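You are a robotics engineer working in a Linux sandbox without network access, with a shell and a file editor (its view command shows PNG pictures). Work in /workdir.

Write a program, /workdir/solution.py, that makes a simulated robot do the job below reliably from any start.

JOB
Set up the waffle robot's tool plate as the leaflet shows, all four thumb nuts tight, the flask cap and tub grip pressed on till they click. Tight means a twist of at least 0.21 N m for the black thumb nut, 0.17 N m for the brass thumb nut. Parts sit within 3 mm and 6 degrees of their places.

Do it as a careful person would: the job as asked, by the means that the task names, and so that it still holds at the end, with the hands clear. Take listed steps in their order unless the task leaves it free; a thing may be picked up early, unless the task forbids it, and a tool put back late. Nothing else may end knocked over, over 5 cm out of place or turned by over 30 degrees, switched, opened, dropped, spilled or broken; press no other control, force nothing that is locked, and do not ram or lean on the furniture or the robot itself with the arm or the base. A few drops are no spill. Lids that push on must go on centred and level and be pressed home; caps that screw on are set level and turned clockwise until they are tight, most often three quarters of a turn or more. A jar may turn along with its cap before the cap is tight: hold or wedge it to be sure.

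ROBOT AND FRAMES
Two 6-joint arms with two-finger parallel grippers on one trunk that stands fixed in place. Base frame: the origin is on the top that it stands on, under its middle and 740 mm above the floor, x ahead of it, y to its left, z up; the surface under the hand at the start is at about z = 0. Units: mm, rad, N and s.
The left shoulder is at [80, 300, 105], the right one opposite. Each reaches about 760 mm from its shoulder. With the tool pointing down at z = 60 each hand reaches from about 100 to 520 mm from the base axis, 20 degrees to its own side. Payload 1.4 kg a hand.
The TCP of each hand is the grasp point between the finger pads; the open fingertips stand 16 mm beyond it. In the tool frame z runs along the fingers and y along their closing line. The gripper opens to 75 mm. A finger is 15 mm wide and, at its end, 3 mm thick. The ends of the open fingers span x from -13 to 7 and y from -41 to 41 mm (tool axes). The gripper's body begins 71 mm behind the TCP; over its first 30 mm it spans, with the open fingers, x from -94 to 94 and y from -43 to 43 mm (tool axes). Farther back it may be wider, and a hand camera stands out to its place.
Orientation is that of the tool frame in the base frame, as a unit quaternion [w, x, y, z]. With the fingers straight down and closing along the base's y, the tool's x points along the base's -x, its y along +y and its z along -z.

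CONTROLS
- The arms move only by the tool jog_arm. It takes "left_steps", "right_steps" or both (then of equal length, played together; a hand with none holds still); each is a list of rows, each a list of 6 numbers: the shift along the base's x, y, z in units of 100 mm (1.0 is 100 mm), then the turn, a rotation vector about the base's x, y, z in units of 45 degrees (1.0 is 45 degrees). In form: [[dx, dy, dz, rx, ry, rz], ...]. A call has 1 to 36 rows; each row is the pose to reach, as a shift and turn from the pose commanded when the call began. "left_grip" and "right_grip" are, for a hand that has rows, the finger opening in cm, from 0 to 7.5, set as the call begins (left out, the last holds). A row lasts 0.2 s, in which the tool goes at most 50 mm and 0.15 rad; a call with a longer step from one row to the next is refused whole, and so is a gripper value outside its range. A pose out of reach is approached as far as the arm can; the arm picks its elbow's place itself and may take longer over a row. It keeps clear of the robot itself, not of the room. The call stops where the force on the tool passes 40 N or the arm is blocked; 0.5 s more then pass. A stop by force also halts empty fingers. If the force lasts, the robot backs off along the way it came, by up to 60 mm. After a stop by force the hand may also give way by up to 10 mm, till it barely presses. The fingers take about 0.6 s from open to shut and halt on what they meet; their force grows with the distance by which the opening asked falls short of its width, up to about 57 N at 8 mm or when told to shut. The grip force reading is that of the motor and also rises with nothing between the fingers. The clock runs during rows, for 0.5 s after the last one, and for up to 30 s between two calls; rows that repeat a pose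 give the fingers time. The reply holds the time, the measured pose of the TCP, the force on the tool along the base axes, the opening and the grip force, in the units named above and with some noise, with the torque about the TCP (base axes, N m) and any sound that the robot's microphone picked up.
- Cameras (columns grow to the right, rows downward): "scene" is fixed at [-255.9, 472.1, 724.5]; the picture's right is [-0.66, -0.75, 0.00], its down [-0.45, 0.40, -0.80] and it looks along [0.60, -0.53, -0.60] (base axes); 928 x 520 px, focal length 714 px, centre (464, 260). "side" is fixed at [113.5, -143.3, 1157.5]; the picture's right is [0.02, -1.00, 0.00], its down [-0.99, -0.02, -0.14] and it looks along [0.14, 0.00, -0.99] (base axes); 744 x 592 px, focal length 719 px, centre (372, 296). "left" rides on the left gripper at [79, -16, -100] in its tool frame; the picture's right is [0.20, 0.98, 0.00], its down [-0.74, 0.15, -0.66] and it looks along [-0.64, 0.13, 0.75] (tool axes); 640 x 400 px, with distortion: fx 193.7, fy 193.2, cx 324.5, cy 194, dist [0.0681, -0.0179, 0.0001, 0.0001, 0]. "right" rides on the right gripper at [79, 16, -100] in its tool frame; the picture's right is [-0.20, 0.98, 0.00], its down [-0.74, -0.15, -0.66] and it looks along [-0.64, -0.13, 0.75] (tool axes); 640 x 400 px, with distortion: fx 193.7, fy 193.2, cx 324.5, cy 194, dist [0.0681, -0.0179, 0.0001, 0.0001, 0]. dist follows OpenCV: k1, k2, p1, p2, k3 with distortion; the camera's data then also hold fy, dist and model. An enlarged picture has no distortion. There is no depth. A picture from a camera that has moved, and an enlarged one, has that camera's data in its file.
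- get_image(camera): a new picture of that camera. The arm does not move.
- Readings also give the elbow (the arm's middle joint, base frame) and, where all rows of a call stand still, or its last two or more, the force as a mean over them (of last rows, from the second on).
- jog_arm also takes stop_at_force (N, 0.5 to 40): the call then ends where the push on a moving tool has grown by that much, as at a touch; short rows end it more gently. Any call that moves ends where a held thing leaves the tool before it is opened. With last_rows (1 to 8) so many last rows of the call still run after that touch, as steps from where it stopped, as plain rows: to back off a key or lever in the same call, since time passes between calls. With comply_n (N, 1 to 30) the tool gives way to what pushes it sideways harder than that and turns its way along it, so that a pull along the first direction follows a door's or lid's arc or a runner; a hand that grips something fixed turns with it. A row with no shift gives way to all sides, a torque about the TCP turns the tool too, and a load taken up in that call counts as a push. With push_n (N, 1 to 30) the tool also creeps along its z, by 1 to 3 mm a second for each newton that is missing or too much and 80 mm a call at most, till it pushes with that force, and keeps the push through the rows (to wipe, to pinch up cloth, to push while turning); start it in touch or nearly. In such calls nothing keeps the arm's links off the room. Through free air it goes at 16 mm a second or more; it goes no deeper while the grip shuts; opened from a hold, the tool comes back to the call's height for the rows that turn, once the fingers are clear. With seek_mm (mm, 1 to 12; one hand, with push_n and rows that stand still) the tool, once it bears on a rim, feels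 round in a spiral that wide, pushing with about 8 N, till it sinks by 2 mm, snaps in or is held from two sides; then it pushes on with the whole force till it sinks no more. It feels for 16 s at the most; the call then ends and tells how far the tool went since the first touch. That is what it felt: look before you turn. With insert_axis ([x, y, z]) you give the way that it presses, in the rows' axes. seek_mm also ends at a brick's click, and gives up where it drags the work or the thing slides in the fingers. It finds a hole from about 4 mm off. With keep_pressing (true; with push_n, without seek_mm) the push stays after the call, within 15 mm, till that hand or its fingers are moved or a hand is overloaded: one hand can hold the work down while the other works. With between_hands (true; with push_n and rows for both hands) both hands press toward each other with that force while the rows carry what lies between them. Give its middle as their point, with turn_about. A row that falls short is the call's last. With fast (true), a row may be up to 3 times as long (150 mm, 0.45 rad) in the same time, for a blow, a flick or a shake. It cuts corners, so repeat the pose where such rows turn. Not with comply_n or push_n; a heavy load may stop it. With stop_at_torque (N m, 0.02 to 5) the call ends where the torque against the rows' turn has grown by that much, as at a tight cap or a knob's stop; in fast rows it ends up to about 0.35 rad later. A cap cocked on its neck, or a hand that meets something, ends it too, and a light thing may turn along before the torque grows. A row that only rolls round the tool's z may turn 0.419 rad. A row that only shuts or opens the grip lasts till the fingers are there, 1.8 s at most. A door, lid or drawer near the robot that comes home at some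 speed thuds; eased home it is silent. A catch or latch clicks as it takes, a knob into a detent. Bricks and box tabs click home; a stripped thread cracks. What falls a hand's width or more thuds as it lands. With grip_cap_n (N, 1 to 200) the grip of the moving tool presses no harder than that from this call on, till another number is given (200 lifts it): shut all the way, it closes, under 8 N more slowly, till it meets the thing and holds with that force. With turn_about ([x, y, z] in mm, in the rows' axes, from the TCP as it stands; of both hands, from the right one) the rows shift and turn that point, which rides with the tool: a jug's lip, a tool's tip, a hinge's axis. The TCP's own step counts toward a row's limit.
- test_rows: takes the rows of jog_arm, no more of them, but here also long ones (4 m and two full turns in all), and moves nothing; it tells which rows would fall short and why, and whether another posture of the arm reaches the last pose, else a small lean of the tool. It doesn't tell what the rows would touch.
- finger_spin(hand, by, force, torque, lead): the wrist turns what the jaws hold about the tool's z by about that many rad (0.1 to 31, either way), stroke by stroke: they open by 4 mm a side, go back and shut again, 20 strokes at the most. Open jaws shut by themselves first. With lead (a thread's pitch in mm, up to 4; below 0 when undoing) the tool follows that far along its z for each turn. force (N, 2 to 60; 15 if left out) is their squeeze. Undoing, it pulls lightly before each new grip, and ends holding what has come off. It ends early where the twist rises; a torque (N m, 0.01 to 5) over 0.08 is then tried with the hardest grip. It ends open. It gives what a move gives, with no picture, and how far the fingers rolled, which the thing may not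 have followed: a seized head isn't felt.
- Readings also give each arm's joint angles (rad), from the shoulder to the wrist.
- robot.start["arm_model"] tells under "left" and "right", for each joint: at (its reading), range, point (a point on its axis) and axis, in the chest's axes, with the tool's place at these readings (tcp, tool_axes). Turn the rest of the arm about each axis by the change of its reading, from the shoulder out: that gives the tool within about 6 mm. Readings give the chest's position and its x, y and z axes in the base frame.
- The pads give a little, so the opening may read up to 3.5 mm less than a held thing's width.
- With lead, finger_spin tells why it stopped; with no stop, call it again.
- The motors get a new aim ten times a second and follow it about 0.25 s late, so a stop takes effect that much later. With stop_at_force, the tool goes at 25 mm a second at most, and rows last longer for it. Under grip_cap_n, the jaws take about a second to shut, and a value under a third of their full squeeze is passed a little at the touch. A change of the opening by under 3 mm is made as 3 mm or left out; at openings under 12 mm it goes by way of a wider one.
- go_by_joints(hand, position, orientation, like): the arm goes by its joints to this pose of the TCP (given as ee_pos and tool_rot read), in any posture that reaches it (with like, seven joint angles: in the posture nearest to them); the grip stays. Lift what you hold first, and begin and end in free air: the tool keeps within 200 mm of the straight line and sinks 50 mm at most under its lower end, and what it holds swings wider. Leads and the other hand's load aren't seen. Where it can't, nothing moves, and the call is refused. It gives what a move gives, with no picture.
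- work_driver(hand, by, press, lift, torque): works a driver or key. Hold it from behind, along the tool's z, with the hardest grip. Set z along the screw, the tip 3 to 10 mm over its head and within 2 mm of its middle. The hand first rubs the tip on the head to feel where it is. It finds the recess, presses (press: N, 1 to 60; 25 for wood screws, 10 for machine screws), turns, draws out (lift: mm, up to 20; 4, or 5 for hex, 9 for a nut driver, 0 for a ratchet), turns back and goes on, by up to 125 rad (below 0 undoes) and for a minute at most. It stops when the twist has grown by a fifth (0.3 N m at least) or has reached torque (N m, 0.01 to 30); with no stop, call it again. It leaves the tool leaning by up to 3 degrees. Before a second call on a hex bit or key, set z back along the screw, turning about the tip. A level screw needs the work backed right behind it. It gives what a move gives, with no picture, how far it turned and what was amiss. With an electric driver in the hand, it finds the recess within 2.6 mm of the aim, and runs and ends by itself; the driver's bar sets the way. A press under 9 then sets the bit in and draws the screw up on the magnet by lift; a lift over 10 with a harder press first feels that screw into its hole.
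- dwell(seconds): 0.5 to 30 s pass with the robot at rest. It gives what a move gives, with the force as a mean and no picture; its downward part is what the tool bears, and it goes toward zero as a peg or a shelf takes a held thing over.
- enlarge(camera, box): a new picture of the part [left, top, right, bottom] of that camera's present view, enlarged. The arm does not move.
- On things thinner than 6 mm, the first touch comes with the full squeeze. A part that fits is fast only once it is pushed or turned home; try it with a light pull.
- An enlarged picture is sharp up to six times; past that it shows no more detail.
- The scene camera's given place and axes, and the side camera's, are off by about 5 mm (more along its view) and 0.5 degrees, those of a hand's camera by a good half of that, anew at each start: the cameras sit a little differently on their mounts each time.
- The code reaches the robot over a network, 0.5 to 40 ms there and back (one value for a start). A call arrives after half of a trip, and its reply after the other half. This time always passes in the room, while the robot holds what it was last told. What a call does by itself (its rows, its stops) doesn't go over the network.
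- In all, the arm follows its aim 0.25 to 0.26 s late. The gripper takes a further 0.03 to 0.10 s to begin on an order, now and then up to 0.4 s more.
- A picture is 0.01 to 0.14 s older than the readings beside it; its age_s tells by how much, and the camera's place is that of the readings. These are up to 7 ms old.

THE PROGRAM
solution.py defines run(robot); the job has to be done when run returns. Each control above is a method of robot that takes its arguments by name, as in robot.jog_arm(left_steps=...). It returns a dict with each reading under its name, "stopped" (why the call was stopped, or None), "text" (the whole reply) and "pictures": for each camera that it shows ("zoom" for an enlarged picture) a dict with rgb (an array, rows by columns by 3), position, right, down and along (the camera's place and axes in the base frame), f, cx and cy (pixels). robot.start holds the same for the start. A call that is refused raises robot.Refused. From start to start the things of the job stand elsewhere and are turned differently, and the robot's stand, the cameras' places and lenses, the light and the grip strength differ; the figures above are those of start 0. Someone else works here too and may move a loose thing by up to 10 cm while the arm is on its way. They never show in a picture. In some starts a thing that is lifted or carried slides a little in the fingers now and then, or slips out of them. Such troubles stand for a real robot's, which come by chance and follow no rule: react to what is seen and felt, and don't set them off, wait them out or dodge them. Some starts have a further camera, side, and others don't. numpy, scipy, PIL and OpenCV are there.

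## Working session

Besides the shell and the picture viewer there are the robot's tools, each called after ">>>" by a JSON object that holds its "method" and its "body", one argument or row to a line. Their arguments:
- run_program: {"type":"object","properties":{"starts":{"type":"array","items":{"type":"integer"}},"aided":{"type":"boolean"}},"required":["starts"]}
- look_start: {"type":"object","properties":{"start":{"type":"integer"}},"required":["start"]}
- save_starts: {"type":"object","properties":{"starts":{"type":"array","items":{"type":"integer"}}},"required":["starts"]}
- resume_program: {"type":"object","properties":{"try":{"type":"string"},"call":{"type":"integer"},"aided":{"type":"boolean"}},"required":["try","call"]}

Start 0 reads:
t: 0.0
left_ee_pos: [398.7, 297.2, 131.9]
left_tool_rot: [0.001, -0.002, 1.0, -0.003]
left_force: [-1.0, 0.4, -0.6]
left_moment: [0.0, -0.01, 0.0]
left_finger_gap: 75.0
left_gripper_force: 0.0
left_joint angles: [0.005, 0.435, 0.0, 1.265, 1.438, 1.566, 0.009]
left_elbow: [191.0, 299.0, 344.0]
right_ee_pos: [398.5, -297.6, 130.9]
right_tool_rot: [0.002, 0.005, 1.0, 0.002]
right_force: [0.3, 0.8, -0.3]
right_moment: [0.04, 0.0, 0.0]
right_finger_gap: 75.0
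right_gripper_force: 0.0
right_joint angles: [0.003, 0.435, 0.0, 1.269, 1.435, 1.567, 0.014]
right_elbow: [190.8, -300.1, 345.1]
chest position: [0.0, -0.1, 104.9]
chest axes: [[1.0, 0.0, 0.0], [0.0, 1.0, 0.0], [0.0, 0.0, 1.0]]
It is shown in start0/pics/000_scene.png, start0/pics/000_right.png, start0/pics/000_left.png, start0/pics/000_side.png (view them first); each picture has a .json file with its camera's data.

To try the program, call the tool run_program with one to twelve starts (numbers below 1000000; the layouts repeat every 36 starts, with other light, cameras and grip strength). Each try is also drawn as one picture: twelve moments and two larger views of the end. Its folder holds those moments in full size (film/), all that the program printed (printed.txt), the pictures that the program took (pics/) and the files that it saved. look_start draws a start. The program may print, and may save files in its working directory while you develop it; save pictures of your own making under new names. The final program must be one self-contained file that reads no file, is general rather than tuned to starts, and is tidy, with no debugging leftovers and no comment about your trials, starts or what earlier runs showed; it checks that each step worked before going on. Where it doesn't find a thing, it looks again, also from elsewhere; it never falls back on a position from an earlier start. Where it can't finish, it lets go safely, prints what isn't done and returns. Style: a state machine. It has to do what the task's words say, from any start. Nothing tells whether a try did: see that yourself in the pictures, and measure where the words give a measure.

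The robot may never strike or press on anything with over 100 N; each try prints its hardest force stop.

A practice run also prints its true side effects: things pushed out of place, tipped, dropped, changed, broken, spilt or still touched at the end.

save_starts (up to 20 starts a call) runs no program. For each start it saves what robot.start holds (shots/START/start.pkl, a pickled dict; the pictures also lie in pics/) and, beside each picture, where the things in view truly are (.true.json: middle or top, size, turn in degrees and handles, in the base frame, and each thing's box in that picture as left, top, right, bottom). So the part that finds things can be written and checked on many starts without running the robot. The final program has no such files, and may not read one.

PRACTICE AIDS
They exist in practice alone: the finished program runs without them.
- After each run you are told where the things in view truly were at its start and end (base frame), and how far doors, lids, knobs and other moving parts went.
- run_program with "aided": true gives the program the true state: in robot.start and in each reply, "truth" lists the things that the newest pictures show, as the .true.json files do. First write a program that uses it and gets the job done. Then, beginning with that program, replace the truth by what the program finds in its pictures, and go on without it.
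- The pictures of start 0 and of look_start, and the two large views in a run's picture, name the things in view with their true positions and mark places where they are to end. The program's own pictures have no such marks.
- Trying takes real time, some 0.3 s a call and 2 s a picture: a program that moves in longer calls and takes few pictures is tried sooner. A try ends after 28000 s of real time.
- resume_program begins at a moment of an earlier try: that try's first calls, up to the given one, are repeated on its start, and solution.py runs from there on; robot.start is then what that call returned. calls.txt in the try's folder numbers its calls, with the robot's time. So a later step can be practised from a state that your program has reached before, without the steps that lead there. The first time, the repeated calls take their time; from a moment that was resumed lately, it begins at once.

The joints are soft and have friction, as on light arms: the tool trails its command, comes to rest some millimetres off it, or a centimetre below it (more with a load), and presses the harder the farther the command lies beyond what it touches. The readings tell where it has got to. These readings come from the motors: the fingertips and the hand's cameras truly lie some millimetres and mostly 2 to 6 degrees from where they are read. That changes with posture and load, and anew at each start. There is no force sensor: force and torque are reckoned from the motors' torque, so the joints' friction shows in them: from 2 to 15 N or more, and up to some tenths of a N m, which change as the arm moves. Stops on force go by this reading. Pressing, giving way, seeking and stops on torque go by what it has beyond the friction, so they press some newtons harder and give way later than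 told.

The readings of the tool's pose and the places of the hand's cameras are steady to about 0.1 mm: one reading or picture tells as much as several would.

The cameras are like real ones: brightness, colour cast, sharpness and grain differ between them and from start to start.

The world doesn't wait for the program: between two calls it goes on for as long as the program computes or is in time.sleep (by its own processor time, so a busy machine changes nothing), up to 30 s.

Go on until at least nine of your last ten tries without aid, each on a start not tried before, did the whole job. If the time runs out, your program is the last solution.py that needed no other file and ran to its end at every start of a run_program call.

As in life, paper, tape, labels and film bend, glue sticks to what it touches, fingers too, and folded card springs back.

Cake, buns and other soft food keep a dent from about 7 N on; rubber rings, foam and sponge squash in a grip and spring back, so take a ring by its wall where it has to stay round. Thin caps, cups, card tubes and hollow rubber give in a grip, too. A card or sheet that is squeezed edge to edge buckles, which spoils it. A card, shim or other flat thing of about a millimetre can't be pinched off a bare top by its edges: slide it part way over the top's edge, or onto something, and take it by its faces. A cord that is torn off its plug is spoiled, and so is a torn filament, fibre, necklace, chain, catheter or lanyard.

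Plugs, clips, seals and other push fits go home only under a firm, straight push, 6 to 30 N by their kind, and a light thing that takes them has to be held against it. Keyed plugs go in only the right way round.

```bash
cd /workdir; ls -laR . | head -50; for f in start0/pics/*.json; do echo $f; cat $f; echo; done; nproc; free -g; python3 -V; pip list 2>/dev/null
```

```text
.:
total 16
drwxr-xr-x  4 agent agent 4096 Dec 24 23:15 .
drwxr-xr-x 22 root  root  4096 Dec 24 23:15 ..
drwxr-xr-x  2 agent agent 4096 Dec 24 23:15 pics
drwxr-xr-x  3 agent agent 4096 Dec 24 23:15 start0

./pics:
total 8
drwxr-xr-x 2 agent agent 4096 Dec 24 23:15 .
drwxr-xr-x 4 agent agent 4096 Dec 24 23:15 ..

./start0:
total 12
drwxr-xr-x 3 agent agent 4096 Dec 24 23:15 .
drwxr-xr-x 4 agent agent 4096 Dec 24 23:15 ..
drwxr-xr-x 2 agent agent 4096 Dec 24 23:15 pics

./start0/pics:
total 2128
drwxr-xr-x 2 agent agent   4096 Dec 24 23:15 .
drwxr-xr-x 3 agent agent   4096 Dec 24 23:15 ..
-rw-r--r-- 1 agent agent    274 Jan  1  1970 000_left.json
-rw-r--r-- 1 agent agent 294586 Jan  1  1970 000_left.png
-rw-r--r-- 1 agent agent    275 Jan  1  1970 000_right.json
-rw-r--r-- 1 agent agent 396946 Jan  1  1970 000_right.png
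-rw-r--r-- 1 agent agent    197 Jan  1  1970 000_scene.json
-rw-r--r-- 1 agent agent 819625 Jan  1  1970 000_scene.png
-rw-r--r-- 1 agent agent    197 Jan  1  1970 000_side.json
-rw-r--r-- 1 agent agent 638344 Jan  1  1970 000_side.png
start0/pics/000_left.json
{"position": [319.7, 280.0, 231.4], "right": [-0.2052, 0.9787, -0.0046], "down": [0.7367, 0.1575, 0.6576], "along": [0.6444, 0.1316, -0.7533], "f": 193.7, "cx": 324.5, "cy": 194.0, "fy": 193.2, "dist": [0.0681, -0.0179, 0.0001, 0.0001, 0], "model": "radial", "age_s": 0.048}
start0/pics/000_right.json
{"position": [319.7, -280.7, 230.8], "right": [0.2148, 0.9766, 0.0044], "down": [0.7345, -0.1645, 0.6583], "along": [0.6438, -0.1382, -0.7527], "f": 193.7, "cx": 324.5, "cy": 194.0, "fy": 193.2, "dist": [0.0681, -0.0179, 0.0001, 0.0001, 0], "model": "radial", "age_s": 0.013}
start0/pics/000_scene.json
{"position": [-255.9, 472.1, 724.5], "right": [-0.6604, -0.7509, 0.0], "down": [-0.4497, 0.3955, -0.8008], "along": [0.6013, -0.5289, -0.5989], "f": 714.3, "cx": 464.0, "cy": 260.0, "age_s": 0.067}
start0/pics/000_side.json
{"position": [113.5, -143.3, 1157.5], "right": [0.0159, -0.9999, 0.0], "down": [-0.9895, -0.0157, -0.1433], "along": [0.1433, 0.0023, -0.9897], "f": 718.6, "cx": 372.0, "cy": 296.0, "age_s": 0.112}
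2
               total        used        free      shared  buff/cache   available
Mem:               3           0           3           0           0           3
Swap:              0           0           0
Python 3.13.15
```

View /workdir/start0/pics/000_scene.png

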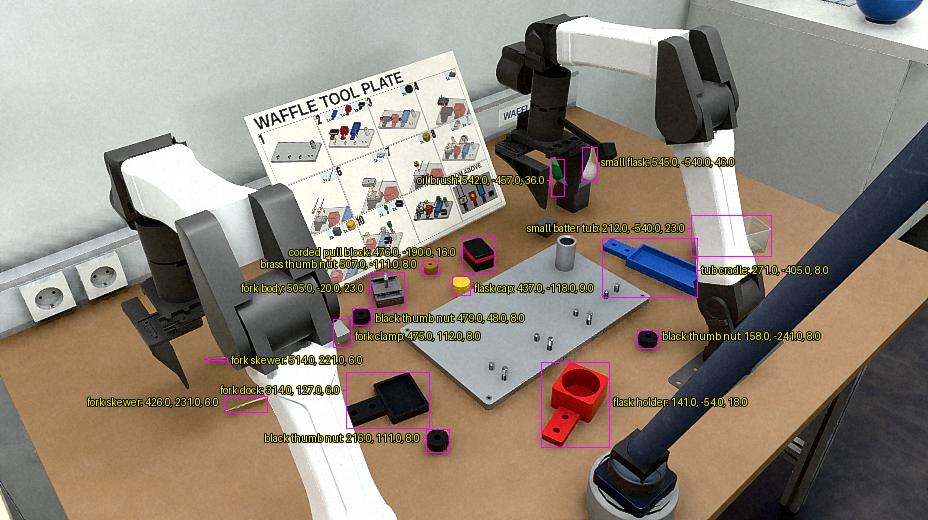

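View /workdir/start0/pics/000_side.png

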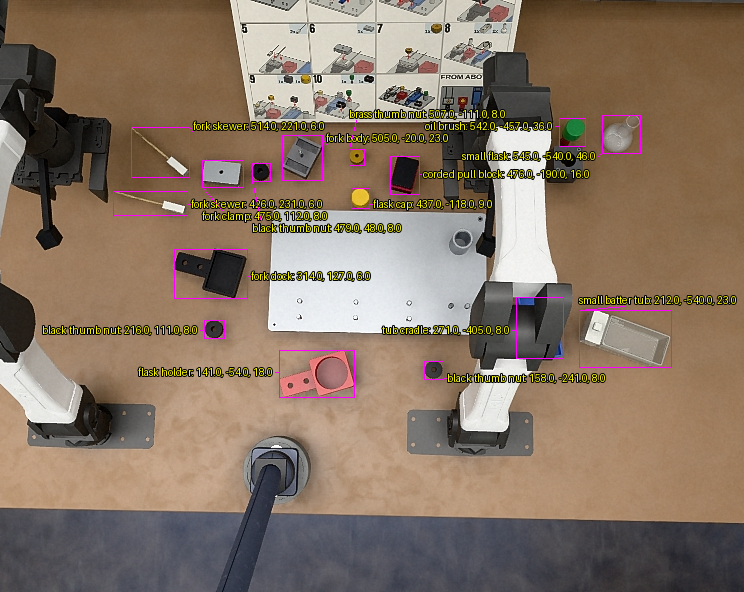

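View /workdir/start0/pics/000_left.png

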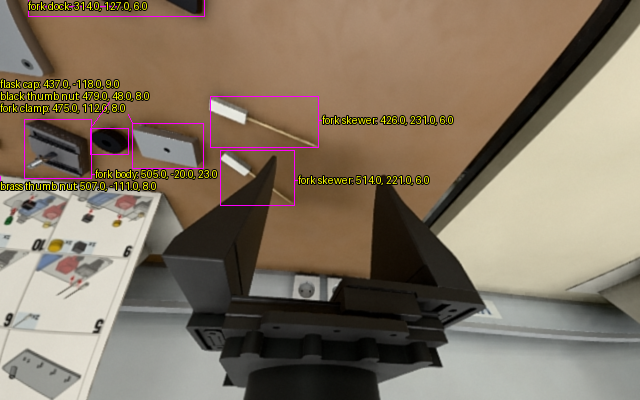

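View /workdir/start0/pics/000_right.png

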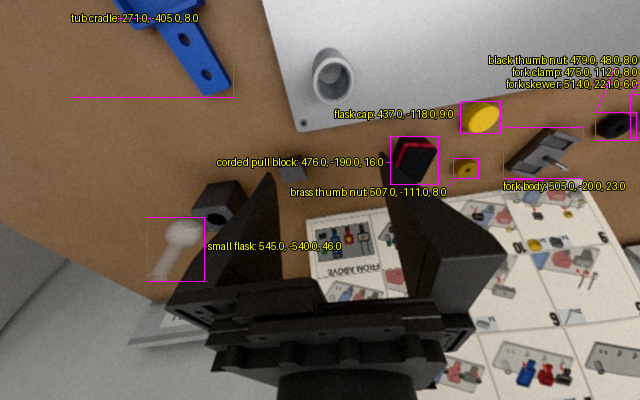

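>>> {"method": "save_starts", "body": {
  "starts": [0,1,2,3,4,5,6,7,8,9,10,11,12,13,14,15,16,17,18,19]
}}

```text
shots/0: start.pkl, pics/000_scene.true.json, pics/000_right.true.json, pics/000_left.true.json, pics/000_side.true.json
shots/1: start.pkl, pics/000_scene.true.json, pics/000_right.true.json, pics/000_left.true.json, pics/000_side.true.json
shots/2: start.pkl, pics/000_scene.true.json, pics/000_right.true.json, pics/000_left.true.json, pics/000_side.true.json
shots/3: start.pkl, pics/000_scene.true.json, pics/000_right.true.json, pics/000_left.true.json, pics/000_side.true.json
shots/4: start.pkl, pics/000_scene.true.json, pics/000_right.true.json, pics/000_left.true.json, pics/000_side.true.json
shots/5: start.pkl, pics/000_scene.true.json, pics/000_right.true.json, pics/000_left.true.json, pics/000_side.true.json
shots/6: start.pkl, pics/000_scene.true.json, pics/000_right.true.json, pics/000_left.true.json, pics/000_side.true.json
shots/7: start.pkl, pics/000_scene.true.json, pics/000_right.true.json, pics/000_left.true.json, pics/000_side.true.json
shots/8: start.pkl, pics/000_scene.true.json, pics/000_right.true.json, pics/000_left.true.json, pics/000_side.true.json
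shots/9: start.pkl, pics/000_scene.true.json, pics/000_right.true.json, pics/000_left.true.json, pics/000_side.true.json
shots/10: start.pkl, pics/000_scene.true.json, pics/000_right.true.json, pics/000_left.true.json, pics/000_side.true.json
shots/11: start.pkl, pics/000_scene.true.json, pics/000_right.true.json, pics/000_left.true.json, pics/000_side.true.json
shots/12: start.pkl, pics/000_scene.true.json, pics/000_right.true.json, pics/000_left.true.json, pics/000_side.true.json
shots/13: start.pkl, pics/000_scene.true.json, pics/000_right.true.json, pics/000_left.true.json, pics/000_side.true.json
shots/14: start.pkl, pics/000_scene.true.json, pics/000_right.true.json, pics/000_left.true.json, pics/000_side.true.json
shots/15: start.pkl, pics/000_scene.true.json, pics/000_right.true.json, pics/000_left.true.json, pics/000_side.true.json
shots/16: start.pkl, pics/000_scene.true.json, pics/000_right.true.json, pics/000_left.true.json, pics/000_side.true.json
shots/17: start.pkl, pics/000_scene.true.json, pics/000_right.true.json, pics/000_left.true.json, pics/000_side.true.json
shots/18: start.pkl, pics/000_scene.true.json, pics/000_right.true.json, pics/000_left.true.json, pics/000_side.true.json
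shots/19: start.pkl, pics/000_scene.true.json, pics/000_right.true.json, pics/000_left.true.json, pics/000_side.true.json
```

```bash
cd /workdir; cat > solution.py <<'EOF'
import numpy as np
def run(robot):
    s = robot.start
    for k,v in s.items():
        if k!='pictures': print(k, v)
    print(dir(robot))
    for box in ([240,40,380,160],[330,40,470,160],[400,40,520,160],[260,140,400,260],[340,130,480,250],[400,130,520,250],[240,40,520,270]):
        r = robot.enlarge(camera='scene', box=box)
        print(r['text'], {k:(v['rgb'].shape, v['f']) for k,v in r['pictures'].items()})
    for box in ([230,0,330,125],[300,0,400,125],[370,0,470,125],[420,0,520,125]):
        r = robot.enlarge(camera='side', box=box)
        print(r['text'], {k:(v['rgb'].shape, v['f']) for k,v in r['pictures'].items()})
EOF
```

```text
(no output)
```

>>> {"method": "run_program", "body": {
  "starts": [0],
  "aided": true
}}

```text
start 0: the program ran to its end; ended at 1 s after 11 calls; force stops 0; side effects: none; picture: runs/002_start0/film.png
truly, at the start (base frame, mm): fork dock middle [314.0, 127.0, 6.0], turned 166.0 degrees; flask holder middle [141.0, -54.0, 18.0], turned -163.0 degrees; tub cradle middle [271.0, -405.0, 8.0], turned 98.0 degrees; fork body middle [505.0, -20.0, 23.0], turned 155.0 degrees; fork skewer middle [426.0, 231.0, 6.0], turned -14.0 degrees; fork skewer middle [514.0, 221.0, 6.0], turned -39.0 degrees; fork clamp middle [475.0, 112.0, 8.0], turned -95.0 degrees; small flask middle [545.0, -540.0, 46.0], turned 49.0 degrees; small batter tub middle [212.0, -540.0, 23.0], turned -19.0 degrees; corded pull block middle [476.0, -190.0, 16.0], turned -13.0 degrees; oil brush middle [542.0, -457.0, 36.0], turned -129.0 degrees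; black thumb nut middle [479.0, 48.0, 8.0], turned -101.0 degrees; black thumb nut middle [216.0, 111.0, 8.0], turned 154.0 degrees; black thumb nut middle [158.0, -241.0, 8.0], turned -20.0 degrees; brass thumb nut middle [507.0, -111.0, 8.0], turned -60.0 degrees; flask cap middle [437.0, -118.0, 9.0], turned -78.0 degrees
truly, at the end (base frame, mm): fork dock middle [314.0, 127.0, 6.0], turned 166.0 degrees; flask holder middle [141.0, -54.0, 18.0], turned -163.0 degrees; tub cradle middle [271.0, -405.0, 8.0], turned 98.0 degrees; fork body middle [505.0, -20.0, 23.0], turned 155.0 degrees; fork skewer middle [426.0, 231.0, 6.0], turned -14.0 degrees; fork skewer middle [514.0, 221.0, 6.0], turned -39.0 degrees; fork clamp middle [475.0, 112.0, 8.0], turned -95.0 degrees; small flask middle [545.0, -540.0, 46.0], turned 49.0 degrees; small batter tub middle [212.0, -540.0, 23.0], turned -19.0 degrees; corded pull block middle [476.0, -190.0, 16.0], turned -13.0 degrees; oil brush middle [542.0, -457.0, 36.0], turned -129.0 degrees; black thumb nut middle [479.0, 48.0, 8.0], turned -101.0 degrees; black thumb nut middle [216.0, 111.0, 8.0], turned 154.0 degrees; black thumb nut middle [158.0, -241.0, 8.0], turned -20.0 degrees; brass thumb nut middle [507.0, -111.0, 8.0], turned -60.0 degrees; flask cap middle [437.0, -118.0, 9.0], turned -78.0 degrees
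1.3, 299.3, 239.4], [442.0, 298.1, 267.2], [481.7, 298.0, 193.3], [442.3, 298.0, 157.9]], 'axis': [[0.0, 0.0, -1.0], [0.0048, 1.0, 0.0], [0.0, 0.0, 0.0], [0.0048, 1.0, 0.0], [0.0048, 1.0, 0.0], [1.0, -0.0048, 0.0026], [-0.0026, 0.0052, 1.0]], 'slides': [False, False, False, False, False, False, False], 'tcp': [398.7, 297.1, 26.8], 'tool_axes': [[-1.0, -0.0041, -0.0026], [-0.0041, 1.0, -0.0052], [0.0026, -0.0052, -1.0]]}, 'right': {'at': [0.00349, 0.43424, 0.0, 1.26938, 1.43449, 1.56783, 0.01396], 'range': [[-2.58309, 3.01942], [-1.53589, 2.05949], [0.0, 0.0], [0.03491, 3.05433], [-1.53589, 1.53589], [0.03491, 3.10669], [-2.05949, 2.05949]], 'point': [[60.0, -300.0, -40.9], [80.0, -299.9, 0.0], [80.0, -299.9, 0.0], [191.1, -299.5, 239.5], [441.9, -298.6, 266.5], [481.6, -298.5, 192.7], [442.2, -298.6, 157.2]], 'axis': [[0.0, 0.0, 1.0], [-0.0035, 1.0, 0.0], [0.0, 0.0, 0.0], [-0.0035, 1.0, 0.0], [-0.0035, 1.0, 0.0], [-1.0, -0.0035, -0.0033], [0.0033, 0.0029, -1.0]], 'slides': [False, False, False, False, False, False, False], 'tcp': [398.7, -297.7, 26.1], 'tool_axes': [[-0.9999, 0.0105, -0.0033], [0.0105, 0.9999, 0.0029], [0.0033, 0.0029, -1.0]]}}
['Refused', '__class__', '__delattr__', '__dict__', '__dir__', '__doc__', '__eq__', '__firstlineno__', '__format__', '__ge__', '__getattr__', '__getattribute__', '__getstate__', '__gt__', '__hash__', '__init__', '__init_subclass__', '__le__', '__lt__', '__module__', '__ne__', '__new__', '__reduce__', '__reduce_ex__', '__repr__', '__setattr__', '__sizeof__', '__static_attributes__', '__str__', '__subclasshook__', '__weakref__', '_answer', '_n', 'start']
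4.33 times; it has an f, cx and cy of its own {'zoom': ((520, 928, 3), 3095.5)}
4.33 times; it has an f, cx and cy of its own {'zoom': ((520, 928, 3), 3095.5)}
4.33 times; it has an f, cx and cy of its own {'zoom': ((520, 928, 3), 3095.5)}
4.33 times; it has an f, cx and cy of its own {'zoom': ((520, 928, 3), 3095.5)}
4.33 times; it has an f, cx and cy of its own {'zoom': ((520, 928, 3), 3095.5)}
4.33 times; it has an f, cx and cy of its own {'zoom': ((520, 928, 3), 3095.5)}
2.26 times; it has an f, cx and cy of its own {'zoom': ((520, 928, 3), 1615.0)}
4.74 times; it has an f, cx and cy of its own {'zoom': ((592, 744, 3), 3403.4)}
4.74 times; it has an f, cx and cy of its own {'zoom': ((592, 744, 3), 3403.4)}
4.74 times; it has an f, cx and cy of its own {'zoom': ((592, 744, 3), 3403.4)}
4.74 times; it has an f, cx and cy of its own {'zoom': ((592, 744, 3), 3403.4)}
```

```bash
cd /workdir; ls -R runs/002_start0 | head -80; cat runs/002_start0/printed.txt | cut -c1-3000; cat runs/002_start0/calls.txt; cat shots/0/pics/000_scene.true.json
```

```text
runs/002_start0:
calls.txt
film
film.png
pics
printed.txt
solution.py

runs/002_start0/film:
00_0s.png
01_0s.png
02_0s.png
03_0s.png
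04_0s.png
05_0s.png
06_1s.png
07_1s.png
08_1s.png
09_1s.png
10_1s.png
11_1s.png

runs/002_start0/pics:
000_left.json
000_left.png
000_right.json
000_right.png
000_scene.json
000_scene.png
000_side.json
000_side.png
001_zoom.json
001_zoom.png
002_zoom.json
002_zoom.png
003_zoom.json
003_zoom.png
004_zoom.json
004_zoom.png
005_zoom.json
005_zoom.png
006_zoom.json
006_zoom.png
007_zoom.json
007_zoom.png
008_zoom.json
008_zoom.png
009_zoom.json
009_zoom.png
010_zoom.json
010_zoom.png
011_zoom.json
011_zoom.png
stopped None
text t: 0.0
left_ee_pos: [398.7, 297.2, 131.9]
left_tool_rot: [0.001, -0.002, 1.0, -0.003]
left_force: [-1.0, 0.4, -0.6]
left_moment: [0.0, -0.01, 0.0]
left_finger_gap: 75.0
left_gripper_force: 0.0
left_joint angles: [0.005, 0.435, 0.0, 1.265, 1.438, 1.566, 0.009]
left_elbow: [191.0, 299.0, 344.0]
right_ee_pos: [398.5, -297.6, 130.9]
right_tool_rot: [0.002, 0.005, 1.0, 0.002]
right_force: [0.3, 0.8, -0.3]
right_moment: [0.04, 0.0, 0.0]
right_finger_gap: 75.0
right_gripper_force: 0.0
right_joint angles: [0.003, 0.435, 0.0, 1.269, 1.435, 1.567, 0.014]
right_elbow: [190.8, -300.1, 345.1]
chest position: [0.0, -0.1, 104.9]
chest axes: [[1.0, 0.0, 0.0], [0.0, 1.0, 0.0], [0.0, 0.0, 1.0]]
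t 0.0
left_ee_pos [398.7, 297.2, 131.9]
left_tool_rot [0.001, -0.002, 1.0, -0.003]
left_force [-1.0, 0.4, -0.6]
left_moment [0.0, -0.01, 0.0]
left_finger_gap 75.0
left_gripper_force 0.0
left_joint angles [0.005, 0.435, 0.0, 1.265, 1.438, 1.566, 0.009]
left_elbow [191.0, 299.0, 344.0]
right_ee_pos [398.5, -297.6, 130.9]
right_tool_rot [0.002, 0.005, 1.0, 0.002]
right_force [0.3, 0.8, -0.3]
right_moment [0.04, 0.0, 0.0]
right_finger_gap 75.0
right_gripper_force 0.0
right_joint angles [0.003, 0.435, 0.0, 1.269, 1.435, 1.567, 0.014]
right_elbow [190.8, -300.1, 345.1]
chest position [0.0, -0.1, 104.9]
chest axes [[1.0, 0.0, 0.0], [0.0, 1.0, 0.0], [0.0, 0.0, 1.0]]
truth [{'name': 'fork dock', 'centre': [314.0, 127.0, 6.0], 'size': [70.0, 109.0, 12.0], 'yaw': 166.0, 'tilt': 0, 'foot_top_z': [0.0, 12.0]}, {'name': 'flask holder', 'centre': [141.0, -54.0, 18.0], 'size': [58.0, 113.0, 36.0], 'yaw': -163.0, 'tilt': 0, 'foot_top_z': [0.0, 36.0]}, {'name': 'tub cradle', 'centre': [271.0, -405.0, 8.0], 'size': [58.0, 185.0, 16.0], 'yaw': 98.0, 'tilt': 0, 'foot_top_z': [0.0, 16.0]}, {'name': 'fork body', 'centre': [505.0, -20.0, 23.0], 'size': [60.0, 44.0, 45.0], 'yaw': 155.0, 'tilt': 0, 'foot_top_z': [0.0, 45.0]}, {'name': 'fork skewer', 'centre': [426.0, 231.0, 6.0], 'size': [12.0, 124.0, 12.0], 'yaw': -14.0, 'tilt': 0, 'foot_top_z': [0.0, 12.0]}, {'name': 'fork skewer', 'centre': [514.0, 221.0, 6.0], 'size': [12.0, 124.0, 12.0], 'yaw': -39.0, 'tilt': 0, 'foot_top_z': [0.0, 12.0]}, {'name': 'fork clamp', 'centre': [475.0, 112.0, 8.0], 'size': [60.0, 36.0, 16.0], 'yaw': -95.0, 'tilt': 0, 'foot_top_z': [0.0, 16.0]}, {'name': 'small flask', 'centre': [545.0, -540.0, 46.0], 'size': [49.0, 49.0, 92.0], 'yaw': 49.0, 'tilt': 0, 'foot_top_z': [0.0, 92.0]}, {'name': 'small batter tub', 'centre':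 [212.0, -540.0, 23.0], 'size': [50.0, 122.0, 46.0], 'yaw': -19.0, 'tilt': 0, 'foot_top_z': [0.0, 46.0]}, {'name': 'corded pull block', 'centre': [476.0, -190.0, 16.0], 'size': [50.0, 36.0, 32.0], 'yaw': -13.0, 'tilt': 0, 'foot_top_z': [0.0, 32.0]}, {'name': 'oil brush', 'centre': [542.0, -457.0, 36.0], 'size': [30.0, 30.0, 72.0], 'yaw': -129.0, 'tilt': 0, 'foot_top_z': [0.0, 72.0]}, {'name': 'black thumb nut', 'centre': [479.0, 48.0, 8.0], 'size': [28.0, 28.0, 16.0], 'yaw': -101.0, 'tilt': 0, 'foot_top_z': [0.0, 16.0]}, {'name': 'black thumb nut', 'centre': [216.0, 111.0, 8.0], 'size': [28.0, 28.0, 16.0], 'yaw': 154.0, 'tilt': 0, 'foot_top_z': [0.0, 16.0]}, {'name': 'black thumb nut', 'centre': [158.0, -241.0, 8.0], 'size': [28.0, 28.0, 16.0], 'yaw': -20.0, 'tilt': 0, 'foot_top_z': [0.0, 16.0]}, {'name': 'brass thumb nut', 'centre': [507.0, -111.0, 8.0], 'size': [24.0, 24.0, 16.0], 'yaw': -60.0, 'tilt': 0, 'foot_top_z': [0.0, 16.0]}, {'name': 'flask cap', 'centre': [437.0, -118.0, 9.0], 'size': [29.0, 29.0, 18.0], 'yaw': -78.0, 'tilt': 0, 'foot_top_z': [0.0, 19.0]}]
arm_model {'left': {'at': [0.00489, 0.43529, 0.0, 1.26536, 1.43833, 1.56573, 0.0089], 'range': [[-2.58309, 3.01942], [-1.53589, 2.05949], [0.0, 0.0], [0.03491, 3.05433], [-1.53589, 1.53589], [0.03491, 3.10669], [-2.05949, 2.05949]], 'point': [[60.0, 300.0, -40.9], [80.0, 299.9, 0.0], [80.0, 299.9, 0.0], [191.3, 299.3, 239.4], [442.0, 298.1, 267.2], [481.7, 298.0, 193.3], [442.3, 298.0, 157.9]], 'axis': [[0.0, 0.0, -1.0], [0.0048, 1.0, 0.0], [0.0, 0.0, 0.0], [0.0048, 1.0, 0.0], [0.0048, 1.0, 0.0], [1.0, -0.0048, 0.0026], [-0.0026, 0.0052, 1.0]], 'slides': [False, False, False, False, False, False, False], 'tcp': [398.7, 297.1, 26.8], 'tool_axes': [[-1.0, -0.0041, -0.0026], [-0.0041, 1.0, -0.0052], [0.0026, -0.0052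, -1.0]]}, 'right': {'at': [0.00349, 0.43424, 0.0, 1.26938, 1.43449, 1.56783, 0.01396], 'range': [[-2.58309, 3.01942], [-1.53589, 2.05949], [0.0, 0.0], [0.03491, 3.05433], [-1.53589, 1.53589], [0.03491, 3.10669], [-2.05949, 2.05949]], 'point': [[60.0, -300.0, -40.9], [80.0, -299.9, 0.0], [80.0, -299.9, 0.0], [191.1, -299.5, 239.5], [441.9, -298.6, 266.5], [481.6, -298.5, 192.7], [442.2, -298.6, 157.2]], 'axis': [[0.0, 0.0, 1.0], [-0.0035, 1.0, 0.0], [0.0, 0.0, 0.0], [-0.0035, 1.0, 0.0], [-0.0035, 1.0, 0.0], [-1.0, -0.0035, -0.0033], [0.0033, 0.0029, -1.0]], 'slides': [False, False, False, False, False, False, False], 'tcp': [398.7, -297.7, 26.1], 'tool_axes': [[-0.9999, 0.0105, -0.0033], [0.0105, 0.9999, 0.0029], [0.0033, 0.0029, -1.0]]}}
['Refused', '__class__', '__delattr__', '__dict__', '__dir__', '__doc__', '__eq__', '__firstlineno__', '__format__', '__ge__', '__getattr__', '__getattribute__', '__getstate__', '__gt__', '__hash__', '__init__', '__init_subclass__', '__le__', '__lt__', '__module__', '__ne__', '__new__', '__reduce__', '__reduce_ex__', '__repr__', '__setattr__', '__sizeof__', '__static_attributes__', '__str__', '__subclasshook__', '__weakref__', '_answer', '_n', 'start']
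4.33 times; it has an f, cx and cy of its own {'zoom': ((520, 928, 3), 3095.5)}
4.33 times; it has an f, cx and cy of its own {'zoom': ((520, 928, 3), 3095.5)}
4.33 times; it has an f, cx and cy of its own {'zoom': ((520, 928, 3), 3095.5)}
4.33 times; it has an f, cx and cy of its own {'zoom': ((520, 928, 3), 3095.5)}
4.33 times; it has an f, cx and cy of its own {'zoom': ((520, 928, 3), 3095.5)}
4.33 times; it has an f, cx and cy of its own {'zoom': ((520, 928, 3), 3095.5)}
2.26 times; it has an f, cx and cy of its own {'zoom': ((520, 928, 3), 1615.0)}
4.74 times; it has an f, cx and cy of its own {'zoom': ((592, 744, 3), 3403.4)}
4.74 times; it has an f, cx and cy of its own {'zoom': ((592, 744, 3), 3403.4)}
4.74 times; it has an f, cx and cy of its own {'zoom': ((592, 744, 3), 3403.4)}
4.74 times; it has an f, cx and cy of its own {'zoom': ((592, 744, 3), 3403.4)}
1 0.1 s enlarge
2 0.1 s enlarge
3 0.2 s enlarge
4 0.2 s enlarge
5 0.3 s enlarge
6 0.3 s enlarge
7 0.4 s enlarge
8 0.4 s enlarge
9 0.5 s enlarge
10 0.5 s enlarge
11 0.6 s enlarge
{"time_s": 0.0, "things": [{"name": "fork dock", "centre": [314.0, 127.0, 6.0], "size": [70.0, 109.0, 12.0], "yaw": 166.0, "tilt": 0, "foot_top_z": [0.0, 12.0], "box": [346, 372, 429, 428]}, {"name": "flask holder", "centre": [141.0, -54.0, 18.0], "size": [58.0, 113.0, 36.0], "yaw": -163.0, "tilt": 0, "foot_top_z": [0.0, 36.0], "box": [541, 362, 609, 447]}, {"name": "tub cradle", "centre": [271.0, -405.0, 8.0], "size": [58.0, 185.0, 16.0], "yaw": 98.0, "tilt": 0, "foot_top_z": [0.0, 16.0], "box": [602, 238, 697, 297]}, {"name": "fork body", "centre": [505.0, -20.0, 23.0], "size": [60.0, 44.0, 45.0], "yaw": 155.0, "tilt": 0, "foot_top_z": [0.0, 45.0], "box": [370, 272, 404, 308]}, {"name": "fork skewer", "centre": [426.0, 231.0, 6.0],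 "size": [12.0, 124.0, 12.0], "yaw": -14.0, "tilt": 0, "foot_top_z": [0.0, 12.0], "box": [225, 396, 267, 412]}, {"name": "fork skewer", "centre": [514.0, 221.0, 6.0], "size": [12.0, 124.0, 12.0], "yaw": -39.0, "tilt": 0, "foot_top_z": [0.0, 12.0], "box": [204, 358, 227, 360]}, {"name": "fork clamp", "centre": [475.0, 112.0, 8.0], "size": [60.0, 36.0, 16.0], "yaw": -95.0, "tilt": 0, "foot_top_z": [0.0, 16.0], "box": [333, 319, 351, 347]}, {"name": "small flask", "centre": [545.0, -540.0, 46.0], "size": [49.0, 49.0, 92.0], "yaw": 49.0, "tilt": 0, "foot_top_z": [0.0, 92.0], "box": [582, 147, 597, 181]}, {"name": "small batter tub", "centre": [212.0, -540.0, 23.0], "size": [50.0, 122.0, 46.0], "yaw": -19.0, "tilt": 0, "foot_top_z": [0.0, 46.0], "box": [691, 215, 771, 256]}, {"name": "corded pull block", "centre": [476.0, -190.0, 16.0], "size": [50.0, 36.0, 32.0], "yaw": -13.0, "tilt": 0, "foot_top_z": [0.0, 32.0], "box": [462, 237, 495, 272]}, {"name": "oil brush", "centre": [542.0, -457.0, 36.0], "size": [30.0, 30.0, 72.0], "yaw": -129.0, "tilt": 0, "foot_top_z": [0.0, 72.0], "box": [551, 159, 564, 196]}, {"name": "black thumb nut", "centre": [479.0, 48.0, 8.0], "size": [28.0, 28.0, 16.0], "yaw": -101.0, "tilt": 0, "foot_top_z": [0.0, 16.0], "box": [352, 308, 371, 325]}, {"name": "black thumb nut", "centre": [216.0, 111.0, 8.0], "size": [28.0, 28.0, 16.0], "yaw": 154.0, "tilt": 0, "foot_top_z": [0.0, 16.0], "box": [426, 429, 449, 452]}, {"name": "black thumb nut", "centre": [158.0, -241.0, 8.0], "size": [28.0, 28.0, 16.0], "yaw": -20.0, "tilt": 0, "foot_top_z": [0.0, 16.0], "box": [637, 330, 658, 348]}, {"name": "brass thumb nut", "centre": [507.0, -111.0, 8.0], "size": [24.0, 24.0, 16.0], "yaw": -60.0, "tilt": 0, "foot_top_z": [0.0, 16.0], "box": [423, 260, 438, 275]}, {"name":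 "flask cap", "centre": [437.0, -118.0, 9.0], "size": [29.0, 29.0, 18.0], "yaw": -78.0, "tilt": 0, "foot_top_z": [0.0, 19.0], "box": [452, 276, 470, 295]}]}
```

View /workdir/runs/002_start0/pics/007_zoom.png

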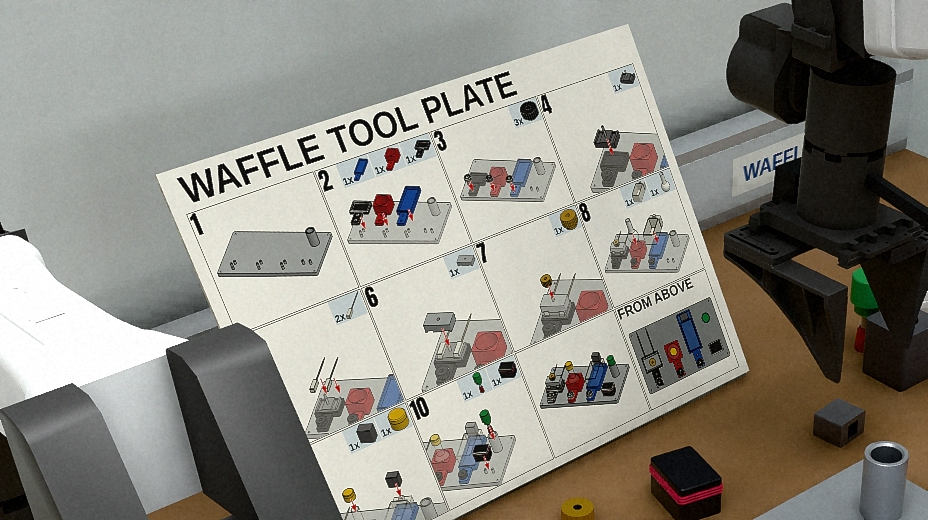

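View /workdir/runs/002_start0/pics/002_zoom.png

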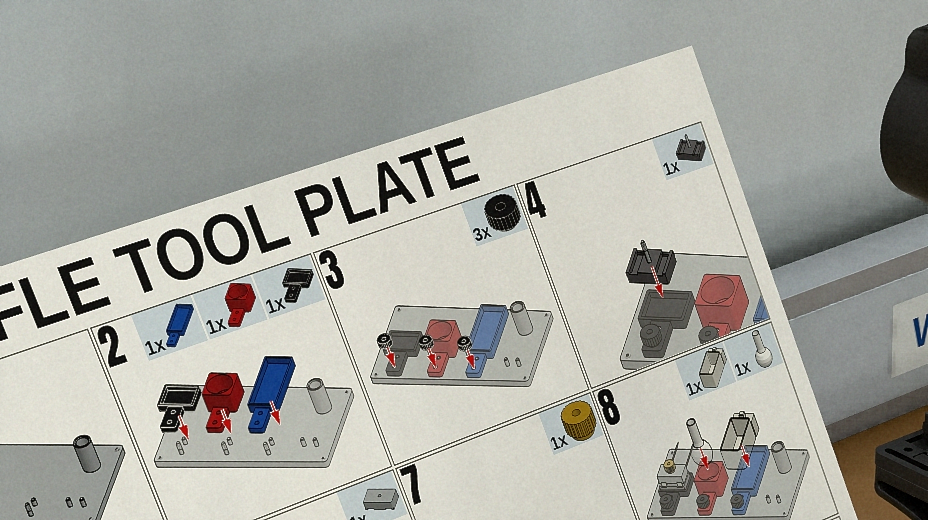

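View /workdir/runs/002_start0/pics/009_zoom.png

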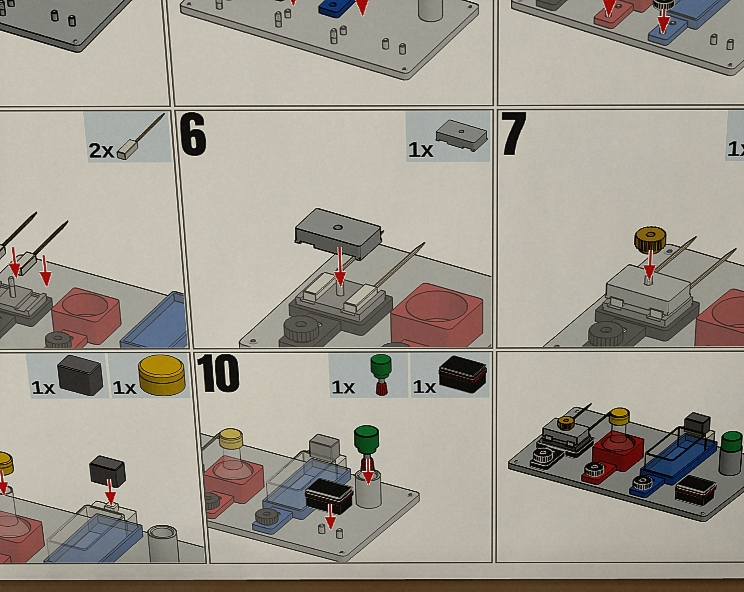

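```bash
cd /workdir; mkdir -p tmp; cat > tmp/mont.py <<'EOF'
import pickle, numpy as np, cv2, json
from PIL import Image
ims=[]
for s in range(20):
    d=pickle.load(open(f'shots/{s}/start.pkl','rb'))
    print(s, {k:(v['rgb'].shape, np.round(v['position']), round(v['f'])) for k,v in d['pictures'].items() if k in('scene','side')}, d['left_ee_pos'], d['right_ee_pos'], d['chest position'])
    ims.append(d['pictures'])
for k in range(0,20,4):
    a=[cv2.resize(ims[i]['scene']['rgb'],(928,520)) for i in range(k,k+4)]
    Image.fromarray(np.vstack([np.hstack(a[:2]),np.hstack(a[2:])])).save(f'tmp/scene_{k}.png')
    a=[cv2.resize(ims[i]['side']['rgb'],(744,592)) for i in range(k,k+4)]
    Image.fromarray(np.vstack([np.hstack(a[:2]),np.hstack(a[2:])])).save(f'tmp/side_{k}.png')
print(ims[0]['left'].keys())
EOF
python3 tmp/mont.py; python3 -c "
import cv2, scipy, numpy, PIL; print(cv2.__version__, scipy.__version__, numpy.__version__, PIL.__version__)"; python3 -c "import torch"; python3 -c "import sklearn";  python3 -c "import matplotlib"; which gcc g++ cc
```

```text
0 {'scene': ((520, 928, 3), array([-256.,  472.,  724.]), 714), 'side': ((592, 744, 3), array([ 114., -143., 1158.]), 719)} [398.7, 297.2, 131.9] [398.5, -297.6, 130.9] [0.0, -0.1, 104.9]
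1 {'scene': ((520, 928, 3), array([-273., 1137., 1534.]), 714), 'side': ((592, 744, 3), array([  88.,  186., 1171.]), 601)} [398.9, 297.0, 129.1] [398.7, -297.6, 131.0] [0.1, 0.1, 104.8]
2 {'scene': ((520, 928, 3), array([ -168., -1007.,  1208.]), 672), 'side': ((592, 744, 3), array([-129.,  101., 1464.]), 714)} [399.5, 297.3, 115.0] [398.2, -297.9, 131.1] [-0.0, -0.0, 105.0]
3 {'scene': ((520, 928, 3), array([-543., -950.,  852.]), 714), 'side': ((592, 744, 3), array([  12., -313., 1140.]), 624)} [398.8, 297.6, 129.1] [397.1, -297.1, 129.8] [-0.3, -0.1, 105.0]
4 {'scene': ((520, 928, 3), array([-417.,  325.,  711.]), 710), 'side': ((592, 744, 3), array([  97., -401., 1174.]), 663)} [399.2, 297.3, 123.3] [398.1, -297.3, 131.0] [-0.1, 0.0, 105.1]
5 {'scene': ((520, 928, 3), array([-72., 466., 881.]), 548), 'side': ((592, 744, 3), array([ 271., -338., 1134.]), 542)} [399.1, 297.5, 120.9] [397.3, -297.4, 131.3] [-0.2, -0.1, 104.7]
6 {'scene': ((520, 928, 3), array([132., 626., 993.]), 519), 'side': ((592, 744, 3), array([ 306.,  162., 1532.]), 813)} [399.3, 297.2, 121.5] [399.9, -297.5, 130.8] [-0.2, -0.0, 105.0]
7 {'scene': ((520, 928, 3), array([ 650., -239.,  983.]), 454), 'side': ((592, 744, 3), array([  56.,  301., 1208.]), 551)} [399.1, 296.9, 128.8] [398.9, -297.4, 131.1] [0.0, -0.1, 104.9]
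8 {'scene': ((520, 928, 3), array([-153., -961., 1202.]), 624), 'side': ((592, 744, 3), array([  92., -148., 1169.]), 671)} [399.2, 297.4, 123.9] [399.5, -297.4, 131.1] [0.0, -0.2, 105.1]
9 {'scene': ((520, 928, 3), array([-429.,  760.,  968.]), 714), 'side': ((592, 744, 3), array([ -70.,  339., 1410.]), 813)} [397.9, 297.2, 132.2] [398.2, -297.8, 131.2] [-0.0, -0.0, 105.0]
10 {'scene': ((520, 928, 3), array([-330.,  477.,  745.]), 714), 'side': ((592, 744, 3), array([ 634., -188., 1488.]), 813)} [400.0, 297.1, 110.1] [397.4, -297.8, 131.8] [0.0, -0.1, 105.0]
11 {'scene': ((520, 928, 3), array([ -597., -1294.,  1151.]), 714), 'side': ((592, 744, 3), array([-1.200e+02,  1.000e+00,  1.454e+03]), 755)} [398.1, 297.3, 133.5] [397.1, -297.4, 131.9] [-0.1, 0.1, 105.1]
12 {'scene': ((520, 928, 3), array([-62., 353., 986.]), 545), 'side': ((592, 744, 3), array([ -75., -146., 1490.]), 813)} [399.9, 297.1, 115.1] [399.2, -297.4, 130.9] [0.1, -0.0, 105.1]
13 {'scene': ((520, 928, 3), array([-178.,  948., 1159.]), 672), 'side': ((592, 744, 3), array([  68.,  110., 1154.]), 537)} [398.4, 297.1, 134.1] [397.3, -297.9, 129.7] [-0.0, -0.0, 104.9]
14 {'scene': ((520, 928, 3), array([-208.,  835., 1037.]), 714), 'side': ((592, 744, 3), array([  57.,  -32., 1158.]), 661)} [396.3, 297.5, 131.8] [399.8, -297.5, 130.7] [-0.2, 0.1, 104.8]
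15 {'scene': ((520, 928, 3), array([ 60., 560., 982.]), 616), 'side': ((592, 744, 3), array([  70.,  -44., 1231.]), 630)} [398.9, 297.1, 122.0] [398.9, -297.8, 131.0] [-0.0, 0.1, 105.1]
16 {'scene': ((520, 928, 3), array([-198.,  408.,  858.]), 665), 'side': ((592, 744, 3), array([ -59., -606., 1404.]), 725)} [398.9, 297.1, 124.9] [399.9, -297.8, 130.5] [-0.0, 0.1, 105.0]
17 {'scene': ((520, 928, 3), array([-64., 463., 913.]), 568), 'side': ((592, 744, 3), array([-274.,  -49., 1462.]), 813)} [397.5, 297.5, 132.9] [158.4, -539.4, 131.3] [-0.0, -0.1, 104.9]
18 {'scene': ((520, 928, 3), array([-273.,  518.,  888.]), 691), 'side': ((592, 744, 3), array([  73., -192., 1190.]), 686)} [398.1, 297.5, 132.1] [398.7, -297.6, 131.2] [0.1, -0.0, 105.1]
19 {'scene': ((520, 928, 3), array([  47., -397.,  931.]), 580), 'side': ((592, 744, 3), array([ -42.,  164., 1504.]), 800)} [396.5, 296.8, 131.4] [399.7, -297.5, 130.8] [0.0, 0.2, 105.0]
dict_keys(['position', 'right', 'down', 'along', 'f', 'cx', 'cy', 'fy', 'dist', 'model', 'age_s', 'rgb'])
4.12.0 1.16.1 2.3.5 12.3.0Traceback (most recent call last):
  File "<string>", line 1, in <module>
    import torch
ModuleNotFoundError: No module named 'torch'
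Traceback (most recent call last):
  File "<string>", line 1, in <module>
    import sklearn
ModuleNotFoundError: No module named 'sklearn'
Traceback (most recent call last):
  File "<string>", line 1, in <module>
    import matplotlib
ModuleNotFoundError: No module named 'matplotlib'
which: no gcc in (/usr/local/sbin:/usr/local/bin:/usr/sbin:/usr/bin:/sbin:/bin)
which: no g++ in (/usr/local/sbin:/usr/local/bin:/usr/sbin:/usr/bin:/sbin:/bin)
which: no cc in (/usr/local/sbin:/usr/local/bin:/usr/sbin:/usr/bin:/sbin:/bin)
```

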